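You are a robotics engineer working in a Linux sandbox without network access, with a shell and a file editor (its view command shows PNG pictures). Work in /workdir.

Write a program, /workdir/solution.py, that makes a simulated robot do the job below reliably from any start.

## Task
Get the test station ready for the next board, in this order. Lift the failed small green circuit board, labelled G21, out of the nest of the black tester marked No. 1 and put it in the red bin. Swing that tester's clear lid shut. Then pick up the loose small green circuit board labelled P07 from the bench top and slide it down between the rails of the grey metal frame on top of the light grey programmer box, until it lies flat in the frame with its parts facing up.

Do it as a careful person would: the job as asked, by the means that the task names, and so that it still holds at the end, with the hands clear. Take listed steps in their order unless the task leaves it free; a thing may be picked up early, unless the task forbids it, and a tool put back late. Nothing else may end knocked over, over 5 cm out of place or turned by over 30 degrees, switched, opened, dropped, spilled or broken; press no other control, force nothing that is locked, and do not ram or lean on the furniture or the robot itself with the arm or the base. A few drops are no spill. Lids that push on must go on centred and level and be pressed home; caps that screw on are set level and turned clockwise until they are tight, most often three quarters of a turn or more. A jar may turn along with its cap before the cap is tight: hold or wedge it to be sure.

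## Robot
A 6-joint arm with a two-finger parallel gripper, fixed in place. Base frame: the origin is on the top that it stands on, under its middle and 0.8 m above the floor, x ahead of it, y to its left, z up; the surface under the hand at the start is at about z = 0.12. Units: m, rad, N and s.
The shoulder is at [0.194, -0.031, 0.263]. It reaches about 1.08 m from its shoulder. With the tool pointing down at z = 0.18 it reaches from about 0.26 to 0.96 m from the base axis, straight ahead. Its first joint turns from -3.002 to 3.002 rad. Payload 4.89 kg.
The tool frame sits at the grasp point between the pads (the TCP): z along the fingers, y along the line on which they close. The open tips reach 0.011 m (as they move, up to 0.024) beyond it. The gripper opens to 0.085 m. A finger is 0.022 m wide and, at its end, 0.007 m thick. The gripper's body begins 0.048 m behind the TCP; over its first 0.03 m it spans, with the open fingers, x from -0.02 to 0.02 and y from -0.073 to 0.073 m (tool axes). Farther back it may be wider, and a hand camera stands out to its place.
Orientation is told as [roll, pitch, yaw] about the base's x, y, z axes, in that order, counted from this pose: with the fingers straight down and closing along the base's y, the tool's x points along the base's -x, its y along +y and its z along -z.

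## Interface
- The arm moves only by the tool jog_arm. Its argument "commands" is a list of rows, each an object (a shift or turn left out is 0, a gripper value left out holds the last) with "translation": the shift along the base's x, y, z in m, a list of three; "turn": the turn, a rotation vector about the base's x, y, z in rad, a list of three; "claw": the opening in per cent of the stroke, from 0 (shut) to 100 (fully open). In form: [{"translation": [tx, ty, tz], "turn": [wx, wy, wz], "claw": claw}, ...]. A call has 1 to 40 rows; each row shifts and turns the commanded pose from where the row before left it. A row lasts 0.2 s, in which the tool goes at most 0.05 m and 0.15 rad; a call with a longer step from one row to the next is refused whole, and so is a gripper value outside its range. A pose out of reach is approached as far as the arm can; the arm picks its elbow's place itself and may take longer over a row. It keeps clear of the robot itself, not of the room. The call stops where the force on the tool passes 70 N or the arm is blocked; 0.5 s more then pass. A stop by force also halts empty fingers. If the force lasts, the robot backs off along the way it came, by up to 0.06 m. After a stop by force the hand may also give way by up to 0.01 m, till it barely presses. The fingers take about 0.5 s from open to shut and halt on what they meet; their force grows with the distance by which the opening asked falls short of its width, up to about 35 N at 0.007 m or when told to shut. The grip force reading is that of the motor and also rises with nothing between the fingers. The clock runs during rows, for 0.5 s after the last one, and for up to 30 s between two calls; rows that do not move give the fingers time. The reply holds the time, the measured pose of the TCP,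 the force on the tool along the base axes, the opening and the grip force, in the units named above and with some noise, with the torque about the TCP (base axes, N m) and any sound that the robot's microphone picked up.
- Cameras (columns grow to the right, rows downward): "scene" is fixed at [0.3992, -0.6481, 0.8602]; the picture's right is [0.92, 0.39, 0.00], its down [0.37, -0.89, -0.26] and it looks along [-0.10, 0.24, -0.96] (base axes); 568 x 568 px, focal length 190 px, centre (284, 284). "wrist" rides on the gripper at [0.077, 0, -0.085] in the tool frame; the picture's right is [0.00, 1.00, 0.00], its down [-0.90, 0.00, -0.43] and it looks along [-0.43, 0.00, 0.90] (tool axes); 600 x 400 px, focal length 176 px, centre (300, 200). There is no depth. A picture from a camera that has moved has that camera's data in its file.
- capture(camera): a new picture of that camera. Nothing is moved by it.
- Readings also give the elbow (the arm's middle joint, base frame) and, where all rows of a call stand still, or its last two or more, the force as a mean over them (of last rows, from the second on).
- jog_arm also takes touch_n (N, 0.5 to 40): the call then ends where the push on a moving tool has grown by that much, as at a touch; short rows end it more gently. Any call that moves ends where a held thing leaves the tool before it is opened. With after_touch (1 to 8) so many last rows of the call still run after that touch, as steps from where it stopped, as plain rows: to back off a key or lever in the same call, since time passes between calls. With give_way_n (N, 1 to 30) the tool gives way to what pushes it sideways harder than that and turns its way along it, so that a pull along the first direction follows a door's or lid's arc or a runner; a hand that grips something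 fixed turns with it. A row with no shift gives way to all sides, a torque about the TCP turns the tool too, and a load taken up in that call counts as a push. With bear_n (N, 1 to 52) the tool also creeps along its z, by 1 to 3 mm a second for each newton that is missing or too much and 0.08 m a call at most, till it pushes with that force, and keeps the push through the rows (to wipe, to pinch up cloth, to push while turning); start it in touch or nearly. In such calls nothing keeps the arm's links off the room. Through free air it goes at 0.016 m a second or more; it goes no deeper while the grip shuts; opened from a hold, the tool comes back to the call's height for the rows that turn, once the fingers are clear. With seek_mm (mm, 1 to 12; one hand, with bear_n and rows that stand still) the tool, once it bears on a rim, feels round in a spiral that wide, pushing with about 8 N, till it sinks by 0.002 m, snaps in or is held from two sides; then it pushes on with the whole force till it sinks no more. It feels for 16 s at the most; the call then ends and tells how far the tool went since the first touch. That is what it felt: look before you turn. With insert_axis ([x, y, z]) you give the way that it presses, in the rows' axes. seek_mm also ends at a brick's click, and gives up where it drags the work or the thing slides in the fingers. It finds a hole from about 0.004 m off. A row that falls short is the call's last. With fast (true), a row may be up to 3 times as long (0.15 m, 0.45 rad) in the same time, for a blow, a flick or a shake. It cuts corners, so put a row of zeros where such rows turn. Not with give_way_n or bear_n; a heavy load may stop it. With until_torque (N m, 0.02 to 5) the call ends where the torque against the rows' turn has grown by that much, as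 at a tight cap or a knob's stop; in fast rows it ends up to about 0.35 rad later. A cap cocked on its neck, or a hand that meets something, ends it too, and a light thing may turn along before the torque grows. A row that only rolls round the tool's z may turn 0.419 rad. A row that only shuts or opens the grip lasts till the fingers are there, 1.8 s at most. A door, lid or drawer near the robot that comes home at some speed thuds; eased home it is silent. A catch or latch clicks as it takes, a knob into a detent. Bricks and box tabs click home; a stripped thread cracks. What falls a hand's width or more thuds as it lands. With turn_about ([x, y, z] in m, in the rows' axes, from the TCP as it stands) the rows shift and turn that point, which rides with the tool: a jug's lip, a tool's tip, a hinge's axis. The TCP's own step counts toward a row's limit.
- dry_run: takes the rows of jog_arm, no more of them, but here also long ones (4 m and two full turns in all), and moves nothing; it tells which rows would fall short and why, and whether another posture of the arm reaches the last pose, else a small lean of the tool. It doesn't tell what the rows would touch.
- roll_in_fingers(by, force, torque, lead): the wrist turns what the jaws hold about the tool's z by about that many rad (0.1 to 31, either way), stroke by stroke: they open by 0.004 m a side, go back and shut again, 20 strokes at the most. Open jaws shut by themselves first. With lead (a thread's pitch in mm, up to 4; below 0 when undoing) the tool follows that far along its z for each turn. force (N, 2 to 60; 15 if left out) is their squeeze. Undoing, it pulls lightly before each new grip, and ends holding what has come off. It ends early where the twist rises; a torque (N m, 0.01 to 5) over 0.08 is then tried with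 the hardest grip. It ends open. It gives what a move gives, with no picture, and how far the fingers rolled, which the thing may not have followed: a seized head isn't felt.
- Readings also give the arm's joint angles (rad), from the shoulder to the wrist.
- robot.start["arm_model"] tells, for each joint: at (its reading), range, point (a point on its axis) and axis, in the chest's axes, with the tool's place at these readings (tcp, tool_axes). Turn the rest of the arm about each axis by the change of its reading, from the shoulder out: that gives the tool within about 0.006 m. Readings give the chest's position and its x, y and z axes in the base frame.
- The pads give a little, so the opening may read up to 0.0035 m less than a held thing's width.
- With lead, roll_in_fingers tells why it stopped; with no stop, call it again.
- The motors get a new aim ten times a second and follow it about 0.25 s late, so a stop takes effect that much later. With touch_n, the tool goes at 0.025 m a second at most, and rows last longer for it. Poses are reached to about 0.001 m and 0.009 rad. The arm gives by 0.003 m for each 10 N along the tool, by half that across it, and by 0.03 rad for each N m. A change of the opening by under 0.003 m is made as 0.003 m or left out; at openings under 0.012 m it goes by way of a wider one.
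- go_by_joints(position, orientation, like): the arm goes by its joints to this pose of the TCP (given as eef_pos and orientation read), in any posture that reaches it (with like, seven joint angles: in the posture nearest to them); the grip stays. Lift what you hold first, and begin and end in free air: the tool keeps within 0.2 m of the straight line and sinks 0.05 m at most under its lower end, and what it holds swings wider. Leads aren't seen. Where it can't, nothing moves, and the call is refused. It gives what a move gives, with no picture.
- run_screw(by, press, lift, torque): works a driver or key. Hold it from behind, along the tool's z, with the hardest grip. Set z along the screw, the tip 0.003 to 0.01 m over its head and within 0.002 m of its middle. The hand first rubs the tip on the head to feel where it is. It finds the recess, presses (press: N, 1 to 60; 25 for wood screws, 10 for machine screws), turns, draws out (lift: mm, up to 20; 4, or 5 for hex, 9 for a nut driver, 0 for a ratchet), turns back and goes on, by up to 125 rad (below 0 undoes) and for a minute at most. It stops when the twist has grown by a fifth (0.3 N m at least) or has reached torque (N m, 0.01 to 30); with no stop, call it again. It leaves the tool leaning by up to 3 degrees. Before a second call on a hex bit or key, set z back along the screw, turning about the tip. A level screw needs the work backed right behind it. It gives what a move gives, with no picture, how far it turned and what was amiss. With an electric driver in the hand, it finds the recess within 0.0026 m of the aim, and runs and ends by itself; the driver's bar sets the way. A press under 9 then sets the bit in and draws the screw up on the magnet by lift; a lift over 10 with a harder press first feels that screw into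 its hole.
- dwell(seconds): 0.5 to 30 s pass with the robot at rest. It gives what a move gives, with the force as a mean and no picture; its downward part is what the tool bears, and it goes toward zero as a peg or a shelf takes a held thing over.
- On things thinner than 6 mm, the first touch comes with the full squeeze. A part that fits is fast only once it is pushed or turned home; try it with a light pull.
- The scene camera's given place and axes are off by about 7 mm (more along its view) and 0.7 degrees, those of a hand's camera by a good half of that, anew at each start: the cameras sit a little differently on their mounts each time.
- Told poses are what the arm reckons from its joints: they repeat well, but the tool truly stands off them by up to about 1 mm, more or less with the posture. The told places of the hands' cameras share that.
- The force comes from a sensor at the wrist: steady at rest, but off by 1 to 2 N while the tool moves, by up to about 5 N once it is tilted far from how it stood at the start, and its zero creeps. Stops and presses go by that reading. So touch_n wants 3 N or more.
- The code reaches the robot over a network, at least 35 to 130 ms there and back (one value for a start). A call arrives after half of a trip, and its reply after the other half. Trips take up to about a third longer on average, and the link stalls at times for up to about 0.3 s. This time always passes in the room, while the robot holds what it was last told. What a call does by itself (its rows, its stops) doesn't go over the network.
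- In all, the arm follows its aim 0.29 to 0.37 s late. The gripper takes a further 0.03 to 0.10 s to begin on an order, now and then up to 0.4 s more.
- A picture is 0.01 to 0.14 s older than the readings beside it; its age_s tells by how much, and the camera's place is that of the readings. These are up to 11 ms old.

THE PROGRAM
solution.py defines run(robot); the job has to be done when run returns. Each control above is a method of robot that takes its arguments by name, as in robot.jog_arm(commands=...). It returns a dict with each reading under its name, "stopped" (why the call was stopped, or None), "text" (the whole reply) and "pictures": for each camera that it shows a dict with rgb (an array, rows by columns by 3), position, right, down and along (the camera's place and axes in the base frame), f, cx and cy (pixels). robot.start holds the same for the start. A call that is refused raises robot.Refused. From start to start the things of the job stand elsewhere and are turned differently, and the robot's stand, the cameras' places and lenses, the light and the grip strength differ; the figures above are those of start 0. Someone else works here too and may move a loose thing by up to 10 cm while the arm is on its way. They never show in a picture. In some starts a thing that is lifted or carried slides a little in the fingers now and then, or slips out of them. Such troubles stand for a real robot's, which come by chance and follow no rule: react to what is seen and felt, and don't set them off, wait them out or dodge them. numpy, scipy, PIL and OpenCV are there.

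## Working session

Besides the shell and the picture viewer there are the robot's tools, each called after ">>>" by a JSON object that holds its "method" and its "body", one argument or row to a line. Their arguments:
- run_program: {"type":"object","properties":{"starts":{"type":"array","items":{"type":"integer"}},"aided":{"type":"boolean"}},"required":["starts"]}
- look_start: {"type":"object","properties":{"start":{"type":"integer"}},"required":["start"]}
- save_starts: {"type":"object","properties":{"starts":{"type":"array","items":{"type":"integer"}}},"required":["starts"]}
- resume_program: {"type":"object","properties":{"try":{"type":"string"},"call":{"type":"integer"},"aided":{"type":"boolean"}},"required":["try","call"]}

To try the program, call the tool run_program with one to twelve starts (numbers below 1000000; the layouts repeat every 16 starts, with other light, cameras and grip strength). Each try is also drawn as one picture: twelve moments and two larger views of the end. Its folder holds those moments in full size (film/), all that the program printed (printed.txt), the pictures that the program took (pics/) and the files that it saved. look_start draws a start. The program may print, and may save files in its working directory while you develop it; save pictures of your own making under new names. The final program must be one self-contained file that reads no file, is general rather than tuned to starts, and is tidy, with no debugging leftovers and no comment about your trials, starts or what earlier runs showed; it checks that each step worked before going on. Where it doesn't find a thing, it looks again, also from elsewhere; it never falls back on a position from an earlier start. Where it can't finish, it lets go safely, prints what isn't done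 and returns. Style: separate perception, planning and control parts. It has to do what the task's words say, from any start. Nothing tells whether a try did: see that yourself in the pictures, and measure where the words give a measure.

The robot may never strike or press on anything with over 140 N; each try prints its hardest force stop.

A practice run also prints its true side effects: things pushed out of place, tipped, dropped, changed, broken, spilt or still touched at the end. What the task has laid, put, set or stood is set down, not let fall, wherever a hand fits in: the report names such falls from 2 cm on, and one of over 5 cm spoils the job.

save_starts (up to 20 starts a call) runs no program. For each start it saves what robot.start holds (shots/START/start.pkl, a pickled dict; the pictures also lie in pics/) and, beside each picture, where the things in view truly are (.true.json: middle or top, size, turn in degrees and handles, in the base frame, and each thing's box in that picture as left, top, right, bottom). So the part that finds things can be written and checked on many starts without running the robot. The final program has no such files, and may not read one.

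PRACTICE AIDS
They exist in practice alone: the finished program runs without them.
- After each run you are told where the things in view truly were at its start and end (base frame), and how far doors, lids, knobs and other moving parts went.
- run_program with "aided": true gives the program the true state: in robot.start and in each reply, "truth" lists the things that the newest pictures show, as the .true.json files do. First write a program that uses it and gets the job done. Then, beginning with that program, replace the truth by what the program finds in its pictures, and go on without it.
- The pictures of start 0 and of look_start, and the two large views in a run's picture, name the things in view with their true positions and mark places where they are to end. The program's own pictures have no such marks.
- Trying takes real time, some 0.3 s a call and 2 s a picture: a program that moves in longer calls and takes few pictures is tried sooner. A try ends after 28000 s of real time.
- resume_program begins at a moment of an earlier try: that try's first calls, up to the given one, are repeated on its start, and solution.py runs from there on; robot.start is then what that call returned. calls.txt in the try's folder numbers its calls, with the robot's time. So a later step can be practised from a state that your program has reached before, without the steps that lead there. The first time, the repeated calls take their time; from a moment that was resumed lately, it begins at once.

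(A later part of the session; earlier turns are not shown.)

>>> {"method": "run_program", "body": {
  "starts": [79,87,88,89,90,91,92,93]
}}

```text
start 79: the program ran to its end; ended at 144 s after 106 calls; force stops 0; side effects: none; picture: runs/046_start79/film.png
truly, at the start (base frame, m): circuit board middle [0.164, -0.728, 0.147], turned 180.0 degrees; reject bin middle [0.57, 0.092, 0.063], turned 24.0 degrees; far tester lid middle [0.35, -0.727, 0.202], turned to 128.0 degrees (shut 0.0, open 128.0); circuit board middle [0.42, -0.23, 0.005], turned 180.0 degrees; programmer nest top [0.301, -0.462, 0.204], turned -90.0 degrees
truly, at the end (base frame, m): circuit board middle [0.556, 0.085, 0.009], turned -66.0 degrees; reject bin middle [0.57, 0.092, 0.063], turned 24.0 degrees; far tester lid middle [0.184, -0.727, 0.169], turned to -0.0 degrees (shut 0.0, open 128.0); circuit board middle [0.301, -0.461, 0.209], turned -89.0 degrees; programmer nest top [0.301, -0.462, 0.204], turned -90.0 degrees; far tester probe nest middle [0.175, -0.716, 0.129], slid to -0.0 (shut 0.0, open 0.004); thing middle [0.48, -0.322, 0.028], turned 180.0 degrees; tray clamp pad middle [0.282, -0.901, 0.439], slid to -0.0 (shut 0.0, open 0.02)
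truly, parts that move: far tester lid turns from 0 (shut) to 128 (open) degrees: 128 at the start, -0 to 128 on the way, -0 at the end; far tester probe nest slides from 0 (shut) to 4 (open) mm: -0 at the start, -0 to 0.5 on the way, -0 at the end; tray clamp pad slides from 0 (shut) to 20 (open) mm: -0 at the start, -0 to -0 on the way, -0 at the end; far tester power switch turns from 0 (shut) to 90 (open) degrees: 90 at the start, 90 to 90 on the way, 90 at the end; programmer power switch turns from 0 (shut) to 90 (open) degrees: 90 at the start, 90 to 90 on the way, 90 at the end; near tester lid turns from 0 (shut) to 128 (open) degrees: 128 at the start, 128 to 128 on the way, 128 at the end; near tester probe nest slides from 0 (shut) to 4 (open) mm: -0 at the start, -0 to -0 on the way, -0 at the end; far tester start button slides from 0 (shut) to 4 (open) mm: -0 at the start, -0 to -0 on the way, -0 at the end
P07: board P07 is not where it was seen
The job is done.

start 87: the program ran to its end; ended at 142 s after 96 calls; force stops 0; side effects: none; picture: runs/046_start87/film.png
truly, at the start (base frame, m): circuit board middle [0.114, -0.728, 0.147], turned 180.0 degrees; reject bin middle [0.455, 0.033, 0.063], turned -118.0 degrees; far tester lid middle [0.3, -0.727, 0.202], turned to 128.0 degrees (shut 0.0, open 128.0); circuit board middle [0.388, -0.19, 0.005], turned -157.0 degrees; programmer nest top [0.251, -0.462, 0.204], turned -90.0 degrees
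truly, at the end (base frame, m): circuit board middle [0.463, 0.049, 0.009], turned 149.0 degrees; reject bin middle [0.455, 0.033, 0.063], turned -118.0 degrees; far tester lid middle [0.134, -0.727, 0.169], turned to -0.0 degrees (shut 0.0, open 128.0); circuit board middle [0.25, -0.462, 0.209], turned -90.0 degrees; programmer nest top [0.251, -0.462, 0.204], turned -90.0 degrees; far tester probe nest middle [0.125, -0.716, 0.129], slid to -0.0 (shut 0.0, open 0.004); thing middle [0.43, -0.322, 0.028], turned 180.0 degrees; tray clamp pad middle [0.232, -0.901, 0.439], slid to -0.0 (shut 0.0, open 0.02)
truly, parts that move: far tester lid turns from 0 (shut) to 128 (open) degrees: 128 at the start, -0 to 128 on the way, -0 at the end; tray clamp pad slides from 0 (shut) to 20 (open) mm: -0 at the start, -0 to -0 on the way, -0 at the end; far tester probe nest slides from 0 (shut) to 4 (open) mm: -0 at the start, -0 to -0 on the way, -0 at the end; programmer power switch turns from 0 (shut) to 90 (open) degrees: 90 at the start, 90 to 90 on the way, 90 at the end; far tester power switch turns from 0 (shut) to 90 (open) degrees: 90 at the start, 90 to 90 on the way, 90 at the end; near tester lid turns from 0 (shut) to 128 (open) degrees: 128 at the start, 128 to 128 on the way, 128 at the end; near tester probe nest slides from 0 (shut) to 4 (open) mm: -0 at the start, -0 to -0 on the way, -0 at the end; far tester start button slides from 0 (shut) to 4 (open) mm: -0 at the start, -0 to -0 on the way, -0 at the end
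The job is done.

start 88: the program ran to its end; ended at 172 s after 117 calls; force stops 0; side effects: none; picture: runs/046_start88/film.png
truly, at the start (base frame, m): circuit board middle [0.114, -0.728, 0.147], turned 180.0 degrees; reject bin middle [0.296, 0.084, 0.063], turned -179.0 degrees; far tester lid middle [0.3, -0.727, 0.202], turned to 128.0 degrees (shut 0.0, open 128.0); circuit board middle [0.366, -0.185, 0.005], turned 46.0 degrees; programmer nest top [0.251, -0.462, 0.204], turned -90.0 degrees; far tester probe nest middle [0.125, -0.716, 0.129], slid to -0.0 (shut 0.0, open 0.004); far tester power switch middle [-0.024, -0.763, 0.136], turned to 90.0 degrees (shut 0.0, open 90.0); tray clamp pad middle [0.232, -0.901, 0.439], slid to -0.0 (shut 0.0, open 0.02); far tester start button middle [-0.088, -0.772, 0.131], slid to -0.0 (shut 0.0, open 0.004); turner head middle [-0.275, -0.566, 0.154], turned to 0.0 degrees (shut 0.0, open 180.0)
truly, at the end (base frame, m): circuit board middle [0.295, 0.072, 0.009], turned -74.0 degrees; reject bin middle [0.296, 0.084, 0.063], turned -178.0 degrees; far tester lid middle [0.133, -0.727, 0.169], turned to -0.0 degrees (shut 0.0, open 128.0); circuit board middle [0.251, -0.463, 0.209], turned -90.0 degrees; programmer nest top [0.251, -0.462, 0.204], turned -90.0 degrees; far tester probe nest middle [0.125, -0.716, 0.129], slid to -0.0 (shut 0.0, open 0.004); thing middle [0.375, -0.323, 0.028], turned 180.0 degrees; thing middle [0.43, -0.323, 0.028], turned 180.0 degrees; tray clamp pad middle [0.232, -0.901, 0.439], slid to -0.0 (shut 0.0, open 0.02)
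truly, parts that move: far tester lid turns from 0 (shut) to 128 (open) degrees: 128 at the start, -0 to 128 on the way, -0 at the end; far tester probe nest slides from 0 (shut) to 4 (open) mm: -0 at the start, -0 to -0 on the way, -0 at the end; far tester power switch turns from 0 (shut) to 90 (open) degrees: 90 at the start, 90 to 90 on the way, 90 at the end; tray clamp pad slides from 0 (shut) to 20 (open) mm: -0 at the start, -0 to -0 on the way, -0 at the end; far tester start button slides from 0 (shut) to 4 (open) mm: -0 at the start, -0 to -0 on the way, -0 at the end; turner head turns from 0 (shut) to 180 (open) degrees: 0 at the start, 0 to 0 on the way, 0 at the end; near tester lid turns from 0 (shut) to 128 (open) degrees: 128 at the start, 128 to 128 on the way, 128 at the end; programmer power switch turns from 0 (shut) to 90 (open) degrees: 90 at the start, 90 to 90 on the way, 90 at the end
G21: the board slipped out of the fingers
G21: it fell into its place and was not set down
P07: the board slipped out of the fingers
The job is done.

start 89: the program ran to its end; ended at 161 s after 116 calls; force stops 0; side effects: none; picture: runs/046_start89/film.png
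truly, at the start (base frame, m): circuit board middle [0.164, -0.728, 0.147], turned 180.0 degrees; reject bin middle [0.56, -0.029, 0.063], turned 89.0 degrees; far tester lid middle [0.35, -0.727, 0.202], turned to 128.0 degrees (shut 0.0, open 128.0); circuit board middle [0.432, -0.198, 0.005], turned 35.0 degrees; programmer nest top [0.301, -0.462, 0.204], turned -90.0 degrees; programmer power switch middle [0.285, -0.266, 0.103], turned to 90.0 degrees (shut 0.0, open 90.0)
truly, at the end (base frame, m): circuit board middle [0.565, -0.04, 0.009], turned 12.0 degrees; reject bin middle [0.56, -0.029, 0.063], turned 89.0 degrees; far tester lid middle [0.184, -0.727, 0.169], turned to -0.0 degrees (shut 0.0, open 128.0); circuit board middle [0.301, -0.463, 0.209], turned -90.0 degrees; programmer nest top [0.301, -0.462, 0.204], turned -90.0 degrees; programmer power switch middle [0.285, -0.266, 0.103], turned to 90.0 degrees (shut 0.0, open 90.0); far tester probe nest middle [0.175, -0.716, 0.129], slid to -0.0 (shut 0.0, open 0.004); thing middle [0.425, -0.322, 0.028], turned 180.0 degrees; thing middle [0.48, -0.322, 0.028], turned 180.0 degrees; thing middle [0.535, -0.322, 0.028], turned 180.0 degrees
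truly, parts that move: far tester lid turns from 0 (shut) to 128 (open) degrees: 128 at the start, -0 to 128 on the way, -0 at the end; programmer power switch turns from 0 (shut) to 90 (open) degrees: 90 at the start, 90 to 90 on the way, 90 at the end; far tester probe nest slides from 0 (shut) to 4 (open) mm: -0 at the start, -0 to 0.4 on the way, -0 at the end; far tester power switch turns from 0 (shut) to 90 (open) degrees: 90 at the start, 90 to 90 on the way, 90 at the end; near tester lid turns from 0 (shut) to 128 (open) degrees: 128 at the start, 128 to 128 on the way, 128 at the end; far tester start button slides from 0 (shut) to 4 (open) mm: -0 at the start, -0 to -0 on the way, -0 at the end; far tester reset button slides from 0 (shut) to 4 (open) mm: -0 at the start, -0 to -0 on the way, -0 at the end; air shut-off lever turns from 0 (shut) to 90 (open) degrees: 0 at the start, 0 to 0 on the way, 0 at the end
G21: the board slipped out of the fingers
G21: the board slipped out of the fingers
G21: it fell into its place and was not set down
The job is done.

start 90: the program ran to its end; ended at 173 s after 115 calls; force stops 0; side effects: none; picture: runs/046_start90/film.png
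truly, at the start (base frame, m): circuit board middle [0.164, -0.728, 0.147], turned 180.0 degrees; reject bin middle [0.451, 0.055, 0.063], turned -92.0 degrees; far tester lid middle [0.35, -0.727, 0.202], turned to 128.0 degrees (shut 0.0, open 128.0); circuit board middle [0.44, -0.155, 0.005], turned 3.0 degrees; programmer nest top [0.301, -0.462, 0.204], turned -90.0 degrees; far tester probe nest middle [0.175, -0.716, 0.129], slid to -0.0 (shut 0.0, open 0.004); tray clamp pad middle [0.282, -0.901, 0.439], slid to -0.0 (shut 0.0, open 0.02); far tester power switch middle [0.026, -0.763, 0.136], turned to 90.0 degrees (shut 0.0, open 90.0); far tester start button middle [-0.038, -0.772, 0.131], slid to -0.0 (shut 0.0, open 0.004)
truly, at the end (base frame, m): circuit board middle [0.451, 0.071, 0.009], turned 179.0 degrees; reject bin middle [0.451, 0.055, 0.063], turned -92.0 degrees; far tester lid middle [0.183, -0.727, 0.169], turned to -0.0 degrees (shut 0.0, open 128.0); circuit board middle [0.301, -0.462, 0.209], turned -90.0 degrees; programmer nest top [0.301, -0.462, 0.204], turned -90.0 degrees; far tester probe nest middle [0.175, -0.716, 0.129], slid to -0.0 (shut 0.0, open 0.004); thing middle [0.48, -0.323, 0.028], turned 180.0 degrees; tray clamp pad middle [0.282, -0.901, 0.439], slid to -0.0 (shut 0.0, open 0.02)
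truly, parts that move: far tester lid turns from 0 (shut) to 128 (open) degrees: 128 at the start, -0 to 128 on the way, -0 at the end; far tester probe nest slides from 0 (shut) to 4 (open) mm: -0 at the start, -0 to -0 on the way, -0 at the end; tray clamp pad slides from 0 (shut) to 20 (open) mm: -0 at the start, -0 to -0 on the way, -0 at the end; far tester power switch turns from 0 (shut) to 90 (open) degrees: 90 at the start, 90 to 90 on the way, 90 at the end; far tester start button slides from 0 (shut) to 4 (open) mm: -0 at the start, -0 to -0 on the way, -0 at the end; programmer power switch turns from 0 (shut) to 90 (open) degrees: 90 at the start, 90 to 90 on the way, 90 at the end; near tester lid turns from 0 (shut) to 128 (open) degrees: 128 at the start, 128 to 128 on the way, 128 at the end; near tester probe nest slides from 0 (shut) to 4 (open) mm: -0 at the start, -0 to -0 on the way, -0 at the end
P07: the board slipped out of the fingers
The job is done.

start 91: the program ran to its end; ended at 158 s after 100 calls; force stops 0; side effects: none; picture: runs/046_start91/film.png
truly, at the start (base frame, m): circuit board middle [0.114, -0.778, 0.147], turned 180.0 degrees; reject bin middle [0.324, -0.049, 0.063], turned -39.0 degrees; far tester lid middle [0.3, -0.777, 0.202], turned to 128.0 degrees (shut 0.0, open 128.0); circuit board middle [0.37, -0.253, 0.005], turned 180.0 degrees; programmer nest top [0.251, -0.512, 0.204], turned -90.0 degrees; programmer power switch middle [0.235, -0.316, 0.103], turned to 90.0 degrees (shut 0.0, open 90.0)
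truly, at the end (base frame, m): circuit board middle [0.31, -0.041, 0.009], turned -131.0 degrees; reject bin middle [0.324, -0.049, 0.063], turned -39.0 degrees; far tester lid middle [0.134, -0.777, 0.169], turned to -0.0 degrees (shut 0.0, open 128.0); circuit board middle [0.251, -0.512, 0.209], turned -89.0 degrees; programmer nest top [0.251, -0.512, 0.204], turned -90.0 degrees; far tester probe nest middle [0.125, -0.766, 0.129], slid to -0.0 (shut 0.0, open 0.004); thing middle [0.375, -0.372, 0.028], turned 180.0 degrees; thing middle [0.43, -0.372, 0.028], turned 180.0 degrees; tray clamp pad middle [0.232, -0.951, 0.439], slid to -0.0 (shut 0.0, open 0.02)
truly, parts that move: far tester lid turns from 0 (shut) to 128 (open) degrees: 128 at the start, -0 to 128 on the way, -0 at the end; programmer power switch turns from 0 (shut) to 90 (open) degrees: 90 at the start, 90 to 90 on the way, 90 at the end; far tester probe nest slides from 0 (shut) to 4 (open) mm: -0 at the start, -0 to 0.5 on the way, -0 at the end; turner jaw switch turns from 0 (shut) to 90 (open) degrees: 0 at the start, 0 to 0 on the way, 0 at the end; far tester power switch turns from 0 (shut) to 90 (open) degrees: 90 at the start, 90 to 90 on the way, 90 at the end; tray clamp pad slides from 0 (shut) to 20 (open) mm: -0 at the start, -0 to -0 on the way, -0 at the end; near tester lid turns from 0 (shut) to 128 (open) degrees: 128 at the start, 128 to 128 on the way, 128 at the end; near tester probe nest slides from 0 (shut) to 4 (open) mm: -0 at the start, -0 to -0 on the way, -0 at the end
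The job is done.

start 92: the program ran to its end; ended at 204 s after 159 calls; force stops 0; side effects: none; picture: runs/046_start92/film.png
truly, at the start (base frame, m): circuit board middle [0.064, -0.728, 0.147], turned 180.0 degrees; reject bin middle [0.47, -0.031, 0.063], turned -179.0 degrees; far tester lid middle [0.25, -0.727, 0.202], turned to 128.0 degrees (shut 0.0, open 128.0); circuit board middle [0.32, -0.231, 0.005], turned 180.0 degrees; programmer nest top [0.201, -0.462, 0.204], turned -90.0 degrees
truly, at the end (base frame, m): circuit board middle [0.487, -0.029, 0.009], turned 91.0 degrees; reject bin middle [0.47, -0.031, 0.063], turned -179.0 degrees; far tester lid middle [0.083, -0.727, 0.169], turned to -0.0 degrees (shut 0.0, open 128.0); circuit board middle [0.201, -0.462, 0.209], turned -90.0 degrees; programmer nest top [0.201, -0.462, 0.204], turned -90.0 degrees; far tester probe nest middle [0.075, -0.716, 0.129], slid to -0.0 (shut 0.0, open 0.004); thing middle [0.38, -0.323, 0.028], turned 180.0 degrees; tray clamp pad middle [0.182, -0.901, 0.439], slid to -0.0 (shut 0.0, open 0.02)
truly, parts that move: far tester lid turns from 0 (shut) to 128 (open) degrees: 128 at the start, -0 to 128 on the way, -0 at the end; tray clamp pad slides from 0 (shut) to 20 (open) mm: -0 at the start, -0 to -0 on the way, -0 at the end; far tester probe nest slides from 0 (shut) to 4 (open) mm: -0 at the start, -0 to -0 on the way, -0 at the end; far tester power switch turns from 0 (shut) to 90 (open) degrees: 90 at the start, 90 to 90 on the way, 90 at the end; near tester lid turns from 0 (shut) to 128 (open) degrees: 128 at the start, 128 to 128 on the way, 128 at the end; far tester start button slides from 0 (shut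) to 4 (open) mm: -0 at the start, -0 to -0 on the way, -0 at the end; far tester reset button slides from 0 (shut) to 4 (open) mm: -0 at the start, -0 to -0 on the way, -0 at the end; air shut-off lever turns from 0 (shut) to 90 (open) degrees: 0 at the start, 0 to 0 on the way, 0 at the end
P07: the board slipped out of the fingers
P07: the board slipped out of the fingers
P07: the board slipped out of the fingers
The job is done.

start 93: the program ran to its end; ended at 142 s after 100 calls; force stops 0; side effects: none; picture: runs/046_start93/film.png
truly, at the start (base frame, m): circuit board middle [0.164, -0.728, 0.147], turned 180.0 degrees; reject bin middle [0.35, 0.052, 0.063], turned -91.0 degrees; far tester lid middle [0.35, -0.727, 0.202], turned to 128.0 degrees (shut 0.0, open 128.0); circuit board middle [0.429, -0.176, 0.005], turned -105.0 degrees; programmer nest top [0.301, -0.462, 0.204], turned -90.0 degrees
truly, at the end (base frame, m): reject bin middle [0.35, 0.052, 0.063], turned -91.0 degrees; far tester lid middle [0.183, -0.727, 0.169], turned to -0.0 degrees (shut 0.0, open 128.0); circuit board middle [0.301, -0.461, 0.209], turned -89.0 degrees; programmer nest top [0.301, -0.462, 0.204], turned -90.0 degrees; far tester probe nest middle [0.175, -0.716, 0.129], slid to -0.0 (shut 0.0, open 0.004); thing middle [0.48, -0.323, 0.028], turned 180.0 degrees; tray clamp pad middle [0.282, -0.901, 0.439], slid to -0.0 (shut 0.0, open 0.02)
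truly, parts that move: far tester lid turns from 0 (shut) to 128 (open) degrees: 128 at the start, -0 to 128 on the way, -0 at the end; far tester probe nest slides from 0 (shut) to 4 (open) mm: -0 at the start, -0 to 0.5 on the way, -0 at the end; tray clamp pad slides from 0 (shut) to 20 (open) mm: -0 at the start, -0 to -0 on the way, -0 at the end; programmer power switch turns from 0 (shut) to 90 (open) degrees: 90 at the start, 90 to 90 on the way, 90 at the end; programmer write button slides from 0 (shut) to 4 (open) mm: -0 at the start, -0 to -0 on the way, -0 at the end; far tester power switch turns from 0 (shut) to 90 (open) degrees: 90 at the start, 90 to 90 on the way, 90 at the end; near tester lid turns from 0 (shut) to 128 (open) degrees: 128 at the start, 128 to 128 on the way, 128 at the end; near tester power switch turns from 0 (shut) to 90 (open) degrees: 90 at the start, 90 to 90 on the way, 90 at the end
The job is done.
```

```bash
cd /workdir && grep -c blocked runs/046_*/log.txt; for s in 88 89; do echo == $s; grep -n -B7 -A8 "RAISED the board slipped" runs/046_start$s/log.txt | cut -c1-260 | head -60; done; cat runs/046_start88/printed.txt
```

```text
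runs/046_start79/log.txt:0
runs/046_start87/log.txt:0
runs/046_start88/log.txt:0
runs/046_start89/log.txt:0
runs/046_start90/log.txt:0
runs/046_start91/log.txt:0
runs/046_start92/log.txt:0
runs/046_start93/log.txt:0
== 88
42-  #35 t=51.6 n=5 [0.1189, -0.7119, 0.1781] [0, 0, -90] F[-0.3, -0.3, 0.0] op 0.0563 
43-  #36 pic 
44-sight_held_board(<0.1188 -0.7277 0.1667 yaw 179.7 tilt 0.0>) -> <0.1185 -0.7281 0.1670 yaw 178.0 tilt 0.8>
45-pick(G21) -> True
46-  #38 t=53.8 n=5 [0.1245, -0.6186, 0.1694] [0, 0, -90] F[-0.4, -0.1, 0.1] op 0.0563 
47-  #40 t=56.9 n=11 [0.191, -0.3873, 0.255] [0, 0, -90] F[-0.3, -0.7, -0.4] op 0.056 
48-  #42 t=62.5 n=23 [0.2713, 0.1002, 0.1889] [0, 16, 16] F[-0.7, 0.5, 0.1] op 0.0493 stopped in row 23: the held thing left the tool; the commanded pose is now the measured oneheard: thud
49:put_in_bin RAISED the board slipped out of the fingers
50-PRINT G21: the board slipped out of the fingers
51-  #43 t=63.5 n=1 [0.2709, 0.1002, 0.1928] [0, 16, 16] F[-1.1, 0.5, -0.7] op 0.0493 
52-  #44 t=64.7 n=1 [0.2709, 0.1002, 0.1927] [0, 16, 16] F[-1.1, 0.2, -0.8] op 0.0612 
53-  #45 t=66.0 n=3 [0.2712, 0.1002, 0.2425] [0, 16, 16] F[-1.1, 1.2, -0.4] op 0.0612 
54-  #46 pic 
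55-sight_board(F<0.2833 0.1033 0.0040 yaw -75.9 tilt 0.0>) -> None
56-sight_board(F<0.3676 -0.1869 0.0000 yaw 45.0 tilt 0.0>) -> F<0.3671 -0.1855 0.0000 yaw 46.0 tilt 0.0>
57-read_label(<0.3671 -0.1855 0.0000 yaw 46.0 tilt 0.0>, [G21, P07]) -> P07
--
104-  #79 pic 
105-sight_held_board(<0.3658 -0.1850 0.0246 yaw 46.3 tilt 0.1>) -> <0.3655 -0.1848 0.0248 yaw 46.1 tilt 0.2>
106-pick(P07) -> True
107-  #80 dry n=19 would fall short: row 2, 3, 4, 5, 6, 7, 8, 9, 10, 11, 12, 13, 14, 15, 16, 17, 18, 19 (row 2: joint 6 at its en
108-  #81 dry n=19 would fall short: row 2, 3, 4, 5, 6, 7, 8, 9, 10, 11, 12, 13, 14, 15, 16, 17, 18, 19 (row 2: joint 6 at its en
109-  #83 t=132.3 n=30 [0.3775, -0.1962, 0.0453] [-1, 0, 0] F[-0.7, -0.1, 0.0] op 0.056 
110-  #85 t=134.4 n=15 [0.3772, -0.1961, 0.2487] [-1, 0, 0] F[-0.3, -0.1, 0.1] op 0.0493 stopped in row 6: the held thing left the tool; the commanded pose is now the measured one
111:put_in_frame RAISED the board slipped out of the fingers
112-PRINT P07: the board slipped out of the fingers
113-  #86 t=135.4 n=1 [0.3775, -0.1958, 0.2533] [-1, 0, 0] F[-0.7, 0.1, -0.3] op 0.0493 
114-  #87 t=136.5 n=1 [0.3775, -0.1958, 0.2533] [-1, 0, 0] F[-0.6, 0.5, -0.1] op 0.0612 
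115-  #88 t=137.9 n=3 [0.3771, -0.1958, 0.3029] [-1, 0, 0] F[-0.6, 0.2, 0.0] op 0.0612 
116-  #89 pic 
117-sight_board(F<0.3938 -0.1962 0.0000 yaw -90.2 tilt 0.0>) -> None
118-sight_board(F<0.3555 -0.1869 0.0000 yaw -99.0 tilt 0.0>) -> F<0.3562 -0.1854 -0.0000 yaw -102.9 tilt 0.0>
119-read_label(<0.3562 -0.1854 -0.0000 yaw -102.9 tilt 0.0>, [G21, P07]) -> P07
== 89
39-read_label(<0.1647 -0.7276 0.1420 yaw 179.6 tilt 0.0>, [G21, P07]) -> None
40-  #34 t=44.7 n=1 [0.1648, -0.7115, 0.1762] [0, 0, -91] F[0.5, -0.6, 0.7] op 0.0672 
41-  #35 t=47.2 n=9 [0.165, -0.7116, 0.1502] [0, 0, -90] F[0.5, 0.1, 0.7] op 0.0672 
42-feel(<0.1648 -0.7116 0.1502 yaw -90.4 tilt 180.0>) -> 0.0002
43-  #36 t=48.1 n=1 [0.1699, -0.7118, 0.153] [0, 0, -90] F[0.3, 0.0, 0.4] op 0.0672 
44-  #37 t=49.2 n=1 [0.1699, -0.7121, 0.1531] [0, 0, -90] F[0.2, -0.7, 2.0] op 0.0564 
45-  #38 t=50.7 n=5 [0.17, -0.7115, 0.1774] [0, 0, -90] F[0.3, -0.7, -0.2] op 0.0488 stopped in row 5: the held thing left the tool; the commanded pose is now the measured one
46:pick RAISED the board slipped out of the fingers
47-PRINT G21: the board slipped out of the fingers
48-  #39 t=51.6 n=1 [0.1699, -0.7115, 0.1816] [0, 0, -90] F[0.6, -0.5, -0.1] op 0.0488 
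49-  #40 t=52.7 n=1 [0.1699, -0.7115, 0.1815] [0, 0, -90] F[0.6, -0.4, -0.4] op 0.0607 
50-  #41 t=54.0 n=3 [0.1702, -0.7117, 0.2315] [0, 0, -90] F[0.2, 0.3, 0.8] op 0.0607 
51-  #42 pic 
52-sight_board(F<0.1693 -0.7270 0.1420 yaw 179.6 tilt 0.0>) -> F<0.1701 -0.7279 0.1420 yaw 179.6 tilt 0.0>
53-read_label(<0.1701 -0.7279 0.1420 yaw 179.6 tilt 0.0>, [G21, P07]) -> None
54-find_board(G21) -> F<0.1701 -0.7279 0.1420 yaw 179.6 tilt 0.0>
--
78-sight_held_board(<0.5611 -0.0451 0.1724 yaw -2.4 tilt 16.0>) -> <0.5610 -0.0465 0.1685 yaw -2.3 tilt 24.3>
79-find_bin(200, <0.5611 -0.0289 0.0000 yaw 88.5 tilt 0.0>) -> <0.5611 -0.0289 0.0000 yaw 88.5 tilt 0.0>
80-  #64 t=80.7 n=3 [0.5603, -0.0536, 0.1935] [0, 12, 89] F[-0.3, -0.1, 0.0] op 0.0559 
81-  #65 pic 
82-sight_held_board(<0.5604 -0.0415 0.1751 yaw -1.5 tilt 20.6>) -> <0.5604 -0.0414 0.1750 yaw -1.5 tilt 20.6>
83-find_bin(200, <0.5611 -0.0289 0.0000 yaw 88.5 tilt 0.0>) -> <0.5611 -0.0289 0.0000 yaw 88.5 tilt 0.0>
84-  #66 t=83.2 n=7 [0.5604, -0.0539, 0.0643] [0, 12, 88] F[0.0, 0.6, 0.7] op 0.0492 stopped in row 7: the held thing left the tool; the commanded pose is now the measured one
85:put_in_bin RAISED the board slipped out of the fingers
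86-PRINT G21: the board slipped out of the fingers
87-  #67 t=84.1 n=1 [0.5601, -0.054, 0.0686] [0, 12, 88] F[-0.2, 0.3, 0.3] op 0.0492 
88-  #68 t=85.2 n=1 [0.5601, -0.054, 0.0686] [0, 12, 88] F[-0.4, 0.2, 0.2] op 0.0612 
89-  #69 t=86.5 n=3 [0.5597, -0.0539, 0.1184] [0, 12, 88] F[0.1, 1.0, 0.1] op 0.0612 
90-  #70 pic 
91-sight_board(F<0.5607 -0.0416 0.0040 yaw -2.2 tilt 0.0>) -> F<0.5647 -0.0397 0.0040 yaw 11.5 tilt 0.0>
92-read_label(<0.5647 -0.0397 0.0040 yaw 11.5 tilt 0.0>, [G21, P07]) -> G21
93-find_board(G21) -> F<0.5647 -0.0397 0.0040 yaw 11.5 tilt 0.0>
G21: the board slipped out of the fingers
G21: it fell into its place and was not set down
P07: the board slipped out of the fingers
The job is done.
```

View /workdir/runs/046_start93/film.png

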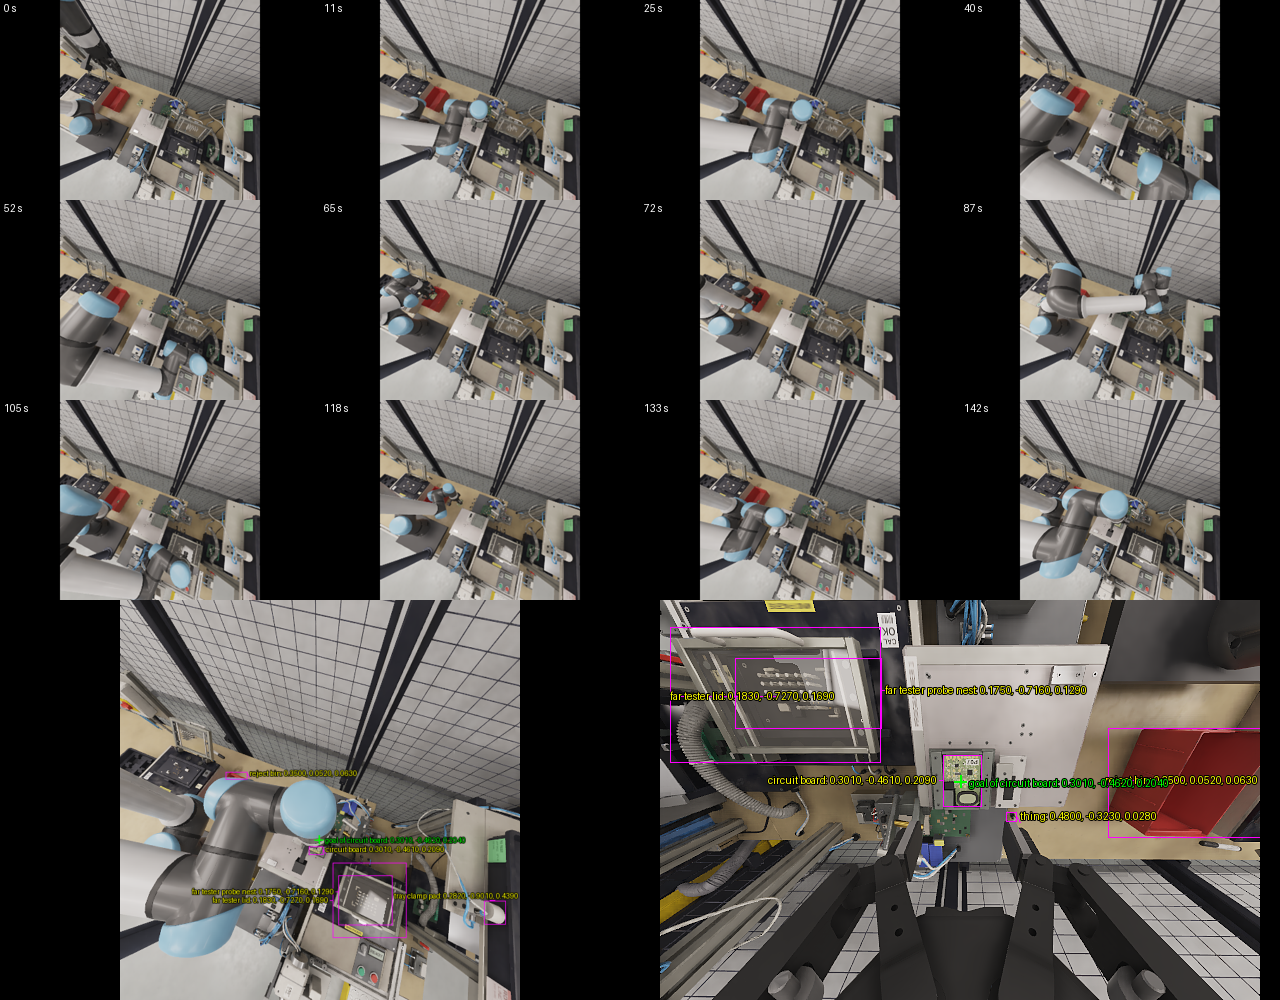

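```bash
cd /workdir && grep -n -A8 "put_in_bin" runs/046_start93/log.txt | cut -c1-200 | head -14; cat src/3_*.py; awk 'length>120' src/*; python -m pyflakes --version 2>/dev/null
```

```text
62:put_in_bin() -> None
63-  #52 pic 
64-sight_board(F<0.3501 0.0345 0.0040 yaw -2.7 tilt 0.0>) -> F<0.3509 0.0356 0.0040 yaw -1.1 tilt 0.0>
65-read_label(<0.3509 0.0356 0.0040 yaw -1.1 tilt 0.0>, [G21, P07]) -> P07
66-sight_board(F<0.4297 -0.1761 0.0000 yaw -108.0 tilt 0.0>) -> F<0.4287 -0.1761 0.0000 yaw -104.9 tilt 0.0>
67-read_label(<0.4287 -0.1761 0.0000 yaw -104.9 tilt 0.0>, [G21, P07]) -> P07
68-sight_board(F<0.3517 0.0369 0.0040 yaw -0.0 tilt 0.0>) -> F<0.3509 0.0356 0.0040 yaw -1.1 tilt 0.0>
69-read_label(<0.3509 0.0356 0.0040 yaw -1.1 tilt 0.0>, [G21, P07]) -> P07
70-sight_board(F<0.1447 0.2109 0.0000 yaw -162.0 tilt 0.0>) -> None
# ---------------------------------------------------------------------------------------------------------------------
# Perception
# ---------------------------------------------------------------------------------------------------------------------

ON_A_TOP = np.array([0.02, 0.02, 1e-5, 1e-5, 1e-5, 0.2])      # how far a pose may be from its guess
NEARLY_LEVEL = np.array([0.02, 0.02, 0.02, 0.015, 0.015, 0.2])
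IN_THE_FINGERS = np.array([0.0003, 0.01, 0.005, 0.15, 0.005, 0.003])
ANY_WAY = np.array([0.02, 0.02, 0.02, 0.3, 0.3, 0.3])
MOUNT_PLAY = np.array([0.004, 0.004, 0.007, 0.008, 0.008, 0.008])
MARK_NOISE = 0.3    # px
HAND_FROM_ROW = 218  # the fingers hide the wrist picture below this row


def told_mount(picture, tool):
    """The wrist camera's pose in the tool's axes, as the robot tells it."""
    axes = np.column_stack([picture["right"], picture["down"], picture["along"]])
    return tool.inverse() @ Pose(picture["position"], Rotation.from_matrix(axes).as_matrix())


class View:
    """A wrist picture, taken at a pose of the tool."""

    def __init__(self, picture, tool, mount):
        self.rgb = np.asarray(picture["rgb"], np.float32)
        self.red = self.rgb[..., 0].copy()
        f, cx, cy = picture["f"], picture["cx"] - 0.5, picture["cy"] - 0.5
        self.lens = np.array([[f, 0, cx], [0, f, cy], [0, 0, 1]])
        self.tool, self.camera = tool, tool @ mount

    @cached_property
    def tones(self):
        """Red, green and blue as multiples of those of the hand, whose plain black is that of a board's back."""
        hand = np.median(self.rgb[-60:, self.rgb.shape[1] // 2 + np.arange(-40, 40)], axis=(0, 1))
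        return cv2.split((cv2.GaussianBlur(self.rgb, (0, 0), 0.8) + 8) / (hand + 8))

    @cached_property
    def off_black(self):
        """How unlike that black each pixel is: bluish as the testers are, reddish, lighter or darker."""
        red, green, blue = self.tones
        unlike = [(cv2.GaussianBlur(np.log(blue / green), (0, 0), 1) - 0.01) / 0.06, (np.log(red / green) - 0.04) / 0.1,
                  red - 2.2, (1 - green) / 0.25]
        return 255 * np.minimum(np.maximum(unlike, 0).sum(axis=0), 1)

    @cached_property
    def off_green(self):
        red, green, blue = self.tones
        return np.float32(255) * (green < 1.04 * np.maximum(red, blue))

    def project(self, points, camera=None):
        rays = (camera or self.camera).local(points) @ self.lens.T
        return rays[..., :2] / np.maximum(rays[..., 2:], 0.01)

    def on_plane(self, pixel, z):
        ray = self.camera.R @ np.linalg.solve(self.lens, [*pixel, 1])
        return self.camera.p + ray * (z - self.camera.p[2]) / ray[2]

    def shows(self, point):
        u, v = self.project(point)
        return 5 < u < self.rgb.shape[1] - 5 and 5 < v < 0.75 * self.rgb.shape[0]

    def pixel_size(self, point):
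        return max(self.camera.local(point)[2], 0.05) / self.lens[0, 0]

    def rectify(self, plane, xs, ys, layer="rgb"):
        """The picture on the grid xs by ys (evenly spaced) of a pose's x-y plane."""
        seen = self.camera.inverse() @ plane
        grid = np.column_stack([seen.R[:, 0] * (xs[1] - xs[0]), seen.R[:, 1] * (ys[1] - ys[0]),
                                seen.apply((xs[0], ys[0], 0))])
        return cv2.warpPerspective(getattr(self, layer), self.lens @ grid, (len(xs), len(ys)), borderValue=GREY,
                                   flags=cv2.INTER_LINEAR | cv2.WARP_INVERSE_MAP)


def centred_grid(size, step, extra=0):
    half = int(size / step / 2) + extra
    return np.arange(-half, half + 1) * step


class Patch:
    """A part of a drawing, painted as sharp as a camera with the given pixel size would show it."""

    def __init__(self, drawing, x, y, z, width, length, step, pixel):
        self.middle, self.size, self.step = np.array([x, y, z]) * MM, (width * MM, length * MM), step
        xs, ys = (centred_grid(size, step) / MM for size in self.size)
        self.layer = drawing.layer
        self.picture = drawing.paint(*np.meshgrid(x + xs, y + ys), 0.7 * pixel / MM)

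    def likeness(self, view, pose, radius):
        """How well the patch matches, for each shift within a radius of where the pose puts it."""
        extra = int(radius / self.step) + 1
        xs, ys = (centred_grid(size, self.step, extra) for size in self.size)
        seen = view.rectify(pose @ Pose(self.middle), xs, ys, self.layer)
        return cv2.matchTemplate(seen, self.picture, cv2.TM_CCOEFF_NORMED)


def peak(likeness, step):
    """The top of a map of likeness and the shift to it from the map's middle; 0 if it lies on the rim."""
    row, column = np.unravel_index(likeness.argmax(), likeness.shape)
    middle = len(likeness) // 2
    if not (0 < row < 2 * middle and 0 < column < 2 * middle):
        return 0.0, np.zeros(3)
    across, along = likeness[row, column - 1:column + 2], likeness[row - 1:row + 2, column]
    fine = [(a - c) / min(2 * (a - 2 * b + c), -1e-9) for a, b, c in (across, along)]
    return float(likeness[row, column]), np.array([column + fine[0] - middle, row + fine[1] - middle, 0]) * step


def best_match(view, patches, guesses, radius):
    """The likeness and the pose, within a radius of one of the guesses, at which the patches together match best."""
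    found = []
    for guess in guesses:
        likeness, shift = peak(np.mean([patch.likeness(view, guess, radius) for patch in patches], axis=0),
                               patches[0].step)
        found.append((likeness, guess @ Pose(shift)))
    return max(found, key=lambda item: item[0])


def turned(pose, span, step):
    return [pose @ level(0, 0, 0, yaw) for yaw in centred_grid(2.001 * span, step)]


def search(view, drawing, guess, radius, span=np.pi, step=6 * DEG):
    """The likeness and pose of a drawing's best match in the plane of the guess, within a radius and a span of yaw."""
    x0, x1, y0, y1 = drawing.extent
    pixel = view.pixel_size(guess.apply((0, 0, drawing.height * MM)))
    whole = Patch(drawing, (x0 + x1) / 2, (y0 + y1) / 2, drawing.height, x1 - x0, y1 - y0, pixel, 1.5 * pixel)
    return best_match(view, [whole], turned(guess, span, step), radius)


@dataclass
class Sighting:
    """A thing's pose, with the marks (own axes) that were found and their pixels."""
    pose: Pose
    view: View
    points: np.ndarray
    pixels: np.ndarray

    def misses(self, pose, camera=None):
        return (self.view.project(pose.apply(self.points), camera) - self.pixels) / MARK_NOISE


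def robust_fit(misses, spread):
    """The step that best explains the misses, each of its parts being about as large as its spread at most."""
    fit = least_squares(lambda x: np.concatenate([misses(x * spread).ravel(), 0.3 * x]), np.zeros(len(spread)),
                        loss="cauchy", f_scale=1.5)
    return fit.x * spread


def sight(view, drawing, pose, spread, radii=(0.005, 0.002), least=5):
    """Refine a pose on the drawing's marks; None if too few of them agree."""
    guess = pose
    for radius in radii:
        points, pixels = [], []
        for mark in drawing.marks:
            place = pose.apply(np.array(mark[:3]) * MM)
            if view.shows(place):
                pixel = view.pixel_size(place)
                patch = Patch(drawing, *mark, pixel / 3, pixel)
                likeness, shift = peak(patch.likeness(view, pose, radius), patch.step)
                if likeness > 0.45:
                    points.append(patch.middle)
                    pixels.append(view.project(place + pose.R @ shift))
        if len(points) < least:
            return None
        seen = Sighting(pose, view, np.array(points), np.array(pixels))
        pose = guess.nudged(robust_fit(lambda step: seen.misses(guess.nudged(step)), spread))
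    agree = np.linalg.norm(seen.misses(pose), axis=1) < 3
    return Sighting(pose, view, seen.points[agree], seen.pixels[agree]) if agree.sum() >= least else None


def sight_programmer(view, guess):
    """Sight the programmer through a camera that is not yet calibrated, and so may be off in height."""
    pixel = view.pixel_size(guess.apply(SEAT.p))
    screws = [Patch(PROGRAMMER, *mark, pixel, 1.5 * pixel) for mark in PROGRAMMER.marks]
    guesses = [pose.raised(height) for pose in turned(guess, 6 * DEG, 2 * DEG) for height in centred_grid(0.05, 0.006)]
    _, pose = best_match(view, screws, guesses, 0.03)
    return sight(view, PROGRAMMER, pose, NEARLY_LEVEL, least=9)


def calibrate(sightings, mount, guess):
    """The camera's true mount and the pose of a standing thing, from sightings of it at different tool poses."""
    def misses(step):
        return np.concatenate([s.misses(guess.nudged(step[6:]), s.view.camera.nudged(step[:6])) for s in sightings])

    step = robust_fit(misses, np.concatenate([MOUNT_PLAY, ON_A_TOP]))
    if np.median(abs(misses(step))) > 1.5:
        raise Trouble("the views of the programmer do not agree")
    return mount.nudged(step[:6]), guess.nudged(step[6:])


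def plan_view(view, layer, height_at, xs, ys):
    """The picture as if taken from straight above, given the heights of the tops."""
    points = np.dstack(np.meshgrid(xs, ys))
    pixels = view.project(np.dstack([points, height_at(points) + 0.005])).astype(np.float32)
    return cv2.remap(getattr(view, layer), pixels, None, cv2.INTER_LINEAR, borderValue=GREY)


def spot(view, drawing, height_at, least):
    """Rough poses at which a small thing may lie on the tops below the camera, the likeliest first."""
    step = 3 * MM
    xs, ys = view.camera.p[:2, None] + centred_grid(0.66, step / 2)
    plan = cv2.pyrDown(plan_view(view, drawing.layer, height_at, xs, ys))
    x0, x1, y0, y1 = drawing.extent
    grid = centred_grid(np.hypot(x1 - x0, y1 - y0), step / MM)
    yaws, maps = np.arange(0, 360, 9) * DEG, []
    for yaw in yaws:
        x, y = np.moveaxis(np.dstack(np.meshgrid(grid, grid)) @ turn("z", yaw)[:2, :2], 2, 0)
        inside = ((x0 < x) & (x < x1) & (y0 < y) & (y < y1)).astype(np.uint8)
        maps.append(cv2.matchTemplate(plan, drawing.paint(x, y, step / MM), cv2.TM_CCOEFF_NORMED, mask=inside))
    maps = np.nan_to_num(maps, posinf=0)
    best = maps.max(axis=0)
    peaks = np.argwhere((best > least) & (best == cv2.dilate(best, np.ones((15, 15)))))
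    poses = []
    for row, column in sorted(peaks, key=lambda cell: -best[tuple(cell)])[:6]:
        x, y = xs[2 * column + len(grid) - 1], ys[2 * row + len(grid) - 1]
        poses.append(level(x, y, height_at((x, y)), yaws[maps[:, row, column].argmax()]))
    return poses


def spot_boards(view, height_at):
    yield from (Board(pose) for pose in spot(view, BOARD, height_at, 0.4))
    yield from (Board(pose, False) for pose in spot(view, BACK_ON_LIGHT, height_at, 0.75))
    yield from (Board(pose, False) for pose in spot(view, BACK_ON_BLACK, height_at, 0.6) if pose.p[2] > 0.1)


def sight_back(view, guess, settled):
    """The face-down board near a guess, or None. On black ground its green edges have to show."""
    def fit(drawing):
        _, rough = search(view, drawing, guess.pose, 0.025, step=9 * DEG)
        return search(view, drawing, settled(guess.at(rough)).pose, 0.025, span=12 * DEG, step=2 * DEG)

    likeness, pose = fit(BACK_ON_LIGHT)
    if likeness > 0.82:
        return guess.at(pose)
    likeness, pose = fit(BACK_ON_BLACK)
    back, xs, ys = pose.raised(BACK_ON_BLACK.height * MM), centred_grid(0.066, MM), centred_grid(0.094, MM)
    green, black = (np.mean(view.rectify(back, xs, ys, layer) < 128) for layer in ("off_green", "off_black"))
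    return guess.at(pose) if likeness > 0.74 and 0.015 < green < 0.35 and black > 0.45 else None


def sight_board(view, guess, settled):
    """The board that lies near a guess, or None. Settled tells how a board would come to rest at a place.

    Only from close by, and with its parts up, can it be seen whether a board lies otherwise."""
    def match(pose):
        return search(view, BOARD, pose, 0.025, span=15 * DEG, step=3 * DEG)

    if not guess.face_up:
        return sight_back(view, guess, settled)
    as_guessed = match(guess.pose)
    at_rest = match(settled(guess.at(as_guessed[1])).pose)
    likeness, pose = max(as_guessed, at_rest, key=lambda item: item[0])
    if likeness < 0.35:
        return None
    resting = sight(view, BOARD, at_rest[1], ON_A_TOP)
    free = sight(view, BOARD, pose, ANY_WAY, radii=(0.007, 0.004, 0.002))
    close = view.camera.local(pose.p)[2] < 0.2
    otherwise = free and (not resting or (close and not free.pose.near(resting.pose, 0.0025, 12 * DEG)))
    seen = free if otherwise else resting
    return Board(seen.pose) if seen and search(view, BOARD, seen.pose, 0.002, span=0)[0] > 0.42 else None


def sight_held_board(view, guess):
    """The pose of the board in the fingers, where it may have slid or swung from the guess; None if it is not seen."""
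    swings = [guess @ Pose(R=turn("x", angle * DEG)) for angle in (0, -12, 12, -24, 24, -36, 36)]
    found = sorted((search(view, BOARD, pose, 0.025, span=0) for pose in swings), key=lambda item: -item[0])
    for _, pose in found[:3]:
        pose = pose.shifted(-pose.R[:, 0] * guess.local(pose.p)[0])
        seen = sight(view, BOARD, pose, IN_THE_FINGERS, radii=(0.006, 0.004, 0.002))
        if seen:
            return seen.pose
    return None


def read_label(view, board, names):
    """The one of the names that a board's label looks most like; None if it cannot be read."""
    x, y, z, width, length = np.array(BOARD_LABEL) * MM
    step = 0.2 * MM
    seen = view.rectify(board @ Pose((x, y, z)), centred_grid(width, step, 4), -centred_grid(length, step, 4))
    blur = 0.6 * view.pixel_size(board.p) / step

    def likeness(name):
        ink = cv2.putText(np.zeros((120, 260), np.uint8), name, (10, 100), cv2.FONT_HERSHEY_SIMPLEX, 3.5, 255, 14)
        left, top, w, h = cv2.boundingRect(ink)
        ink = cv2.resize(ink[top:top + h, left:left + w], (int(width / step), int(length / step)))
        ink = cv2.GaussianBlur(ink.astype(np.float32), (0, 0), blur, borderType=cv2.BORDER_CONSTANT)
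        return cv2.matchTemplate(seen.mean(axis=2), -ink, cv2.TM_CCOEFF_NORMED).max()

    best, name = max((likeness(name), name) for name in names)
    return name if best > 0.5 else None


def bin_faces():
    w, n, h = BIN_HALF_WIDTH, BIN_HALF_LENGTH, BIN_HEIGHT
    foot = np.array([(-w, -n, 0), (w, -n, 0), (w, n, 0), (-w, n, 0)]) * (0.94, 0.97, 1)
    rim = np.array([(-w, -n, h), (w, -n, h), (w, n, h), (-w, n, h)])
    front = foot[:2] + (rim[:2] - foot[:2]) * BIN_FRONT / h
    return np.array([foot, [foot[0], foot[1], front[1], front[0]],
                     *[[foot[i], foot[j], rim[j], rim[i]] for i, j in ((1, 2), (2, 3), (3, 0))]])


def find_bin(view, rows=HAND_FROM_ROW, known=None):
    """The pose at which the bin's outline best covers the largest red patch above a row of the picture.

    A known pose is kept unless another one fits clearly better. None if there is neither."""
    red, green, blue = cv2.split(view.rgb[:rows])
    mask = ((red > 1.3 * np.maximum(green, blue) + 12) & (green < 1.25 * blue + 10)).astype(np.uint8)
    contours, _ = cv2.findContours(cv2.morphologyEx(mask, cv2.MORPH_OPEN, np.ones((3, 3))), cv2.RETR_EXTERNAL,
                                   cv2.CHAIN_APPROX_NONE)
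    patch = max(contours, key=cv2.contourArea, default=None)
    if patch is None or cv2.contourArea(patch) < 1500:
        return known
    mask = cv2.drawContours(np.zeros_like(mask), [patch], 0, 255, cv2.FILLED)
    faces = bin_faces()

    def mismatch(x):
        drawn = np.zeros_like(mask)
        for face in view.project(level(x[0], x[1], 0, x[2]).apply(faces)):
            cv2.fillConvexPoly(drawn, np.round(16 * face).astype(np.int32), 255, cv2.LINE_8, 4)
        return cv2.countNonZero(drawn ^ mask) / cv2.countNonZero(mask)

    def improve(x, size):
        simplex = np.vstack([x, x + np.diag([size, size, 10 * size])])
        return minimize(mismatch, x, method="Nelder-Mead", options=dict(initial_simplex=simplex, xatol=size / 20))

    middle = view.on_plane(np.argwhere(mask).mean(axis=0)[::-1], 0.7 * BIN_HEIGHT)
    fits = [improve(np.array([middle[0], middle[1], yaw]), 0.03) for yaw in np.arange(8) * np.pi / 4]
    best = improve(min(fits, key=lambda fit: fit.fun).x, 0.004)
    if best.fun > 0.12 or (known and mismatch([*known.p[:2], known.yaw]) < best.fun + 0.06):
        return known
    return level(best.x[0], best.x[1], 0, best.x[2])
```

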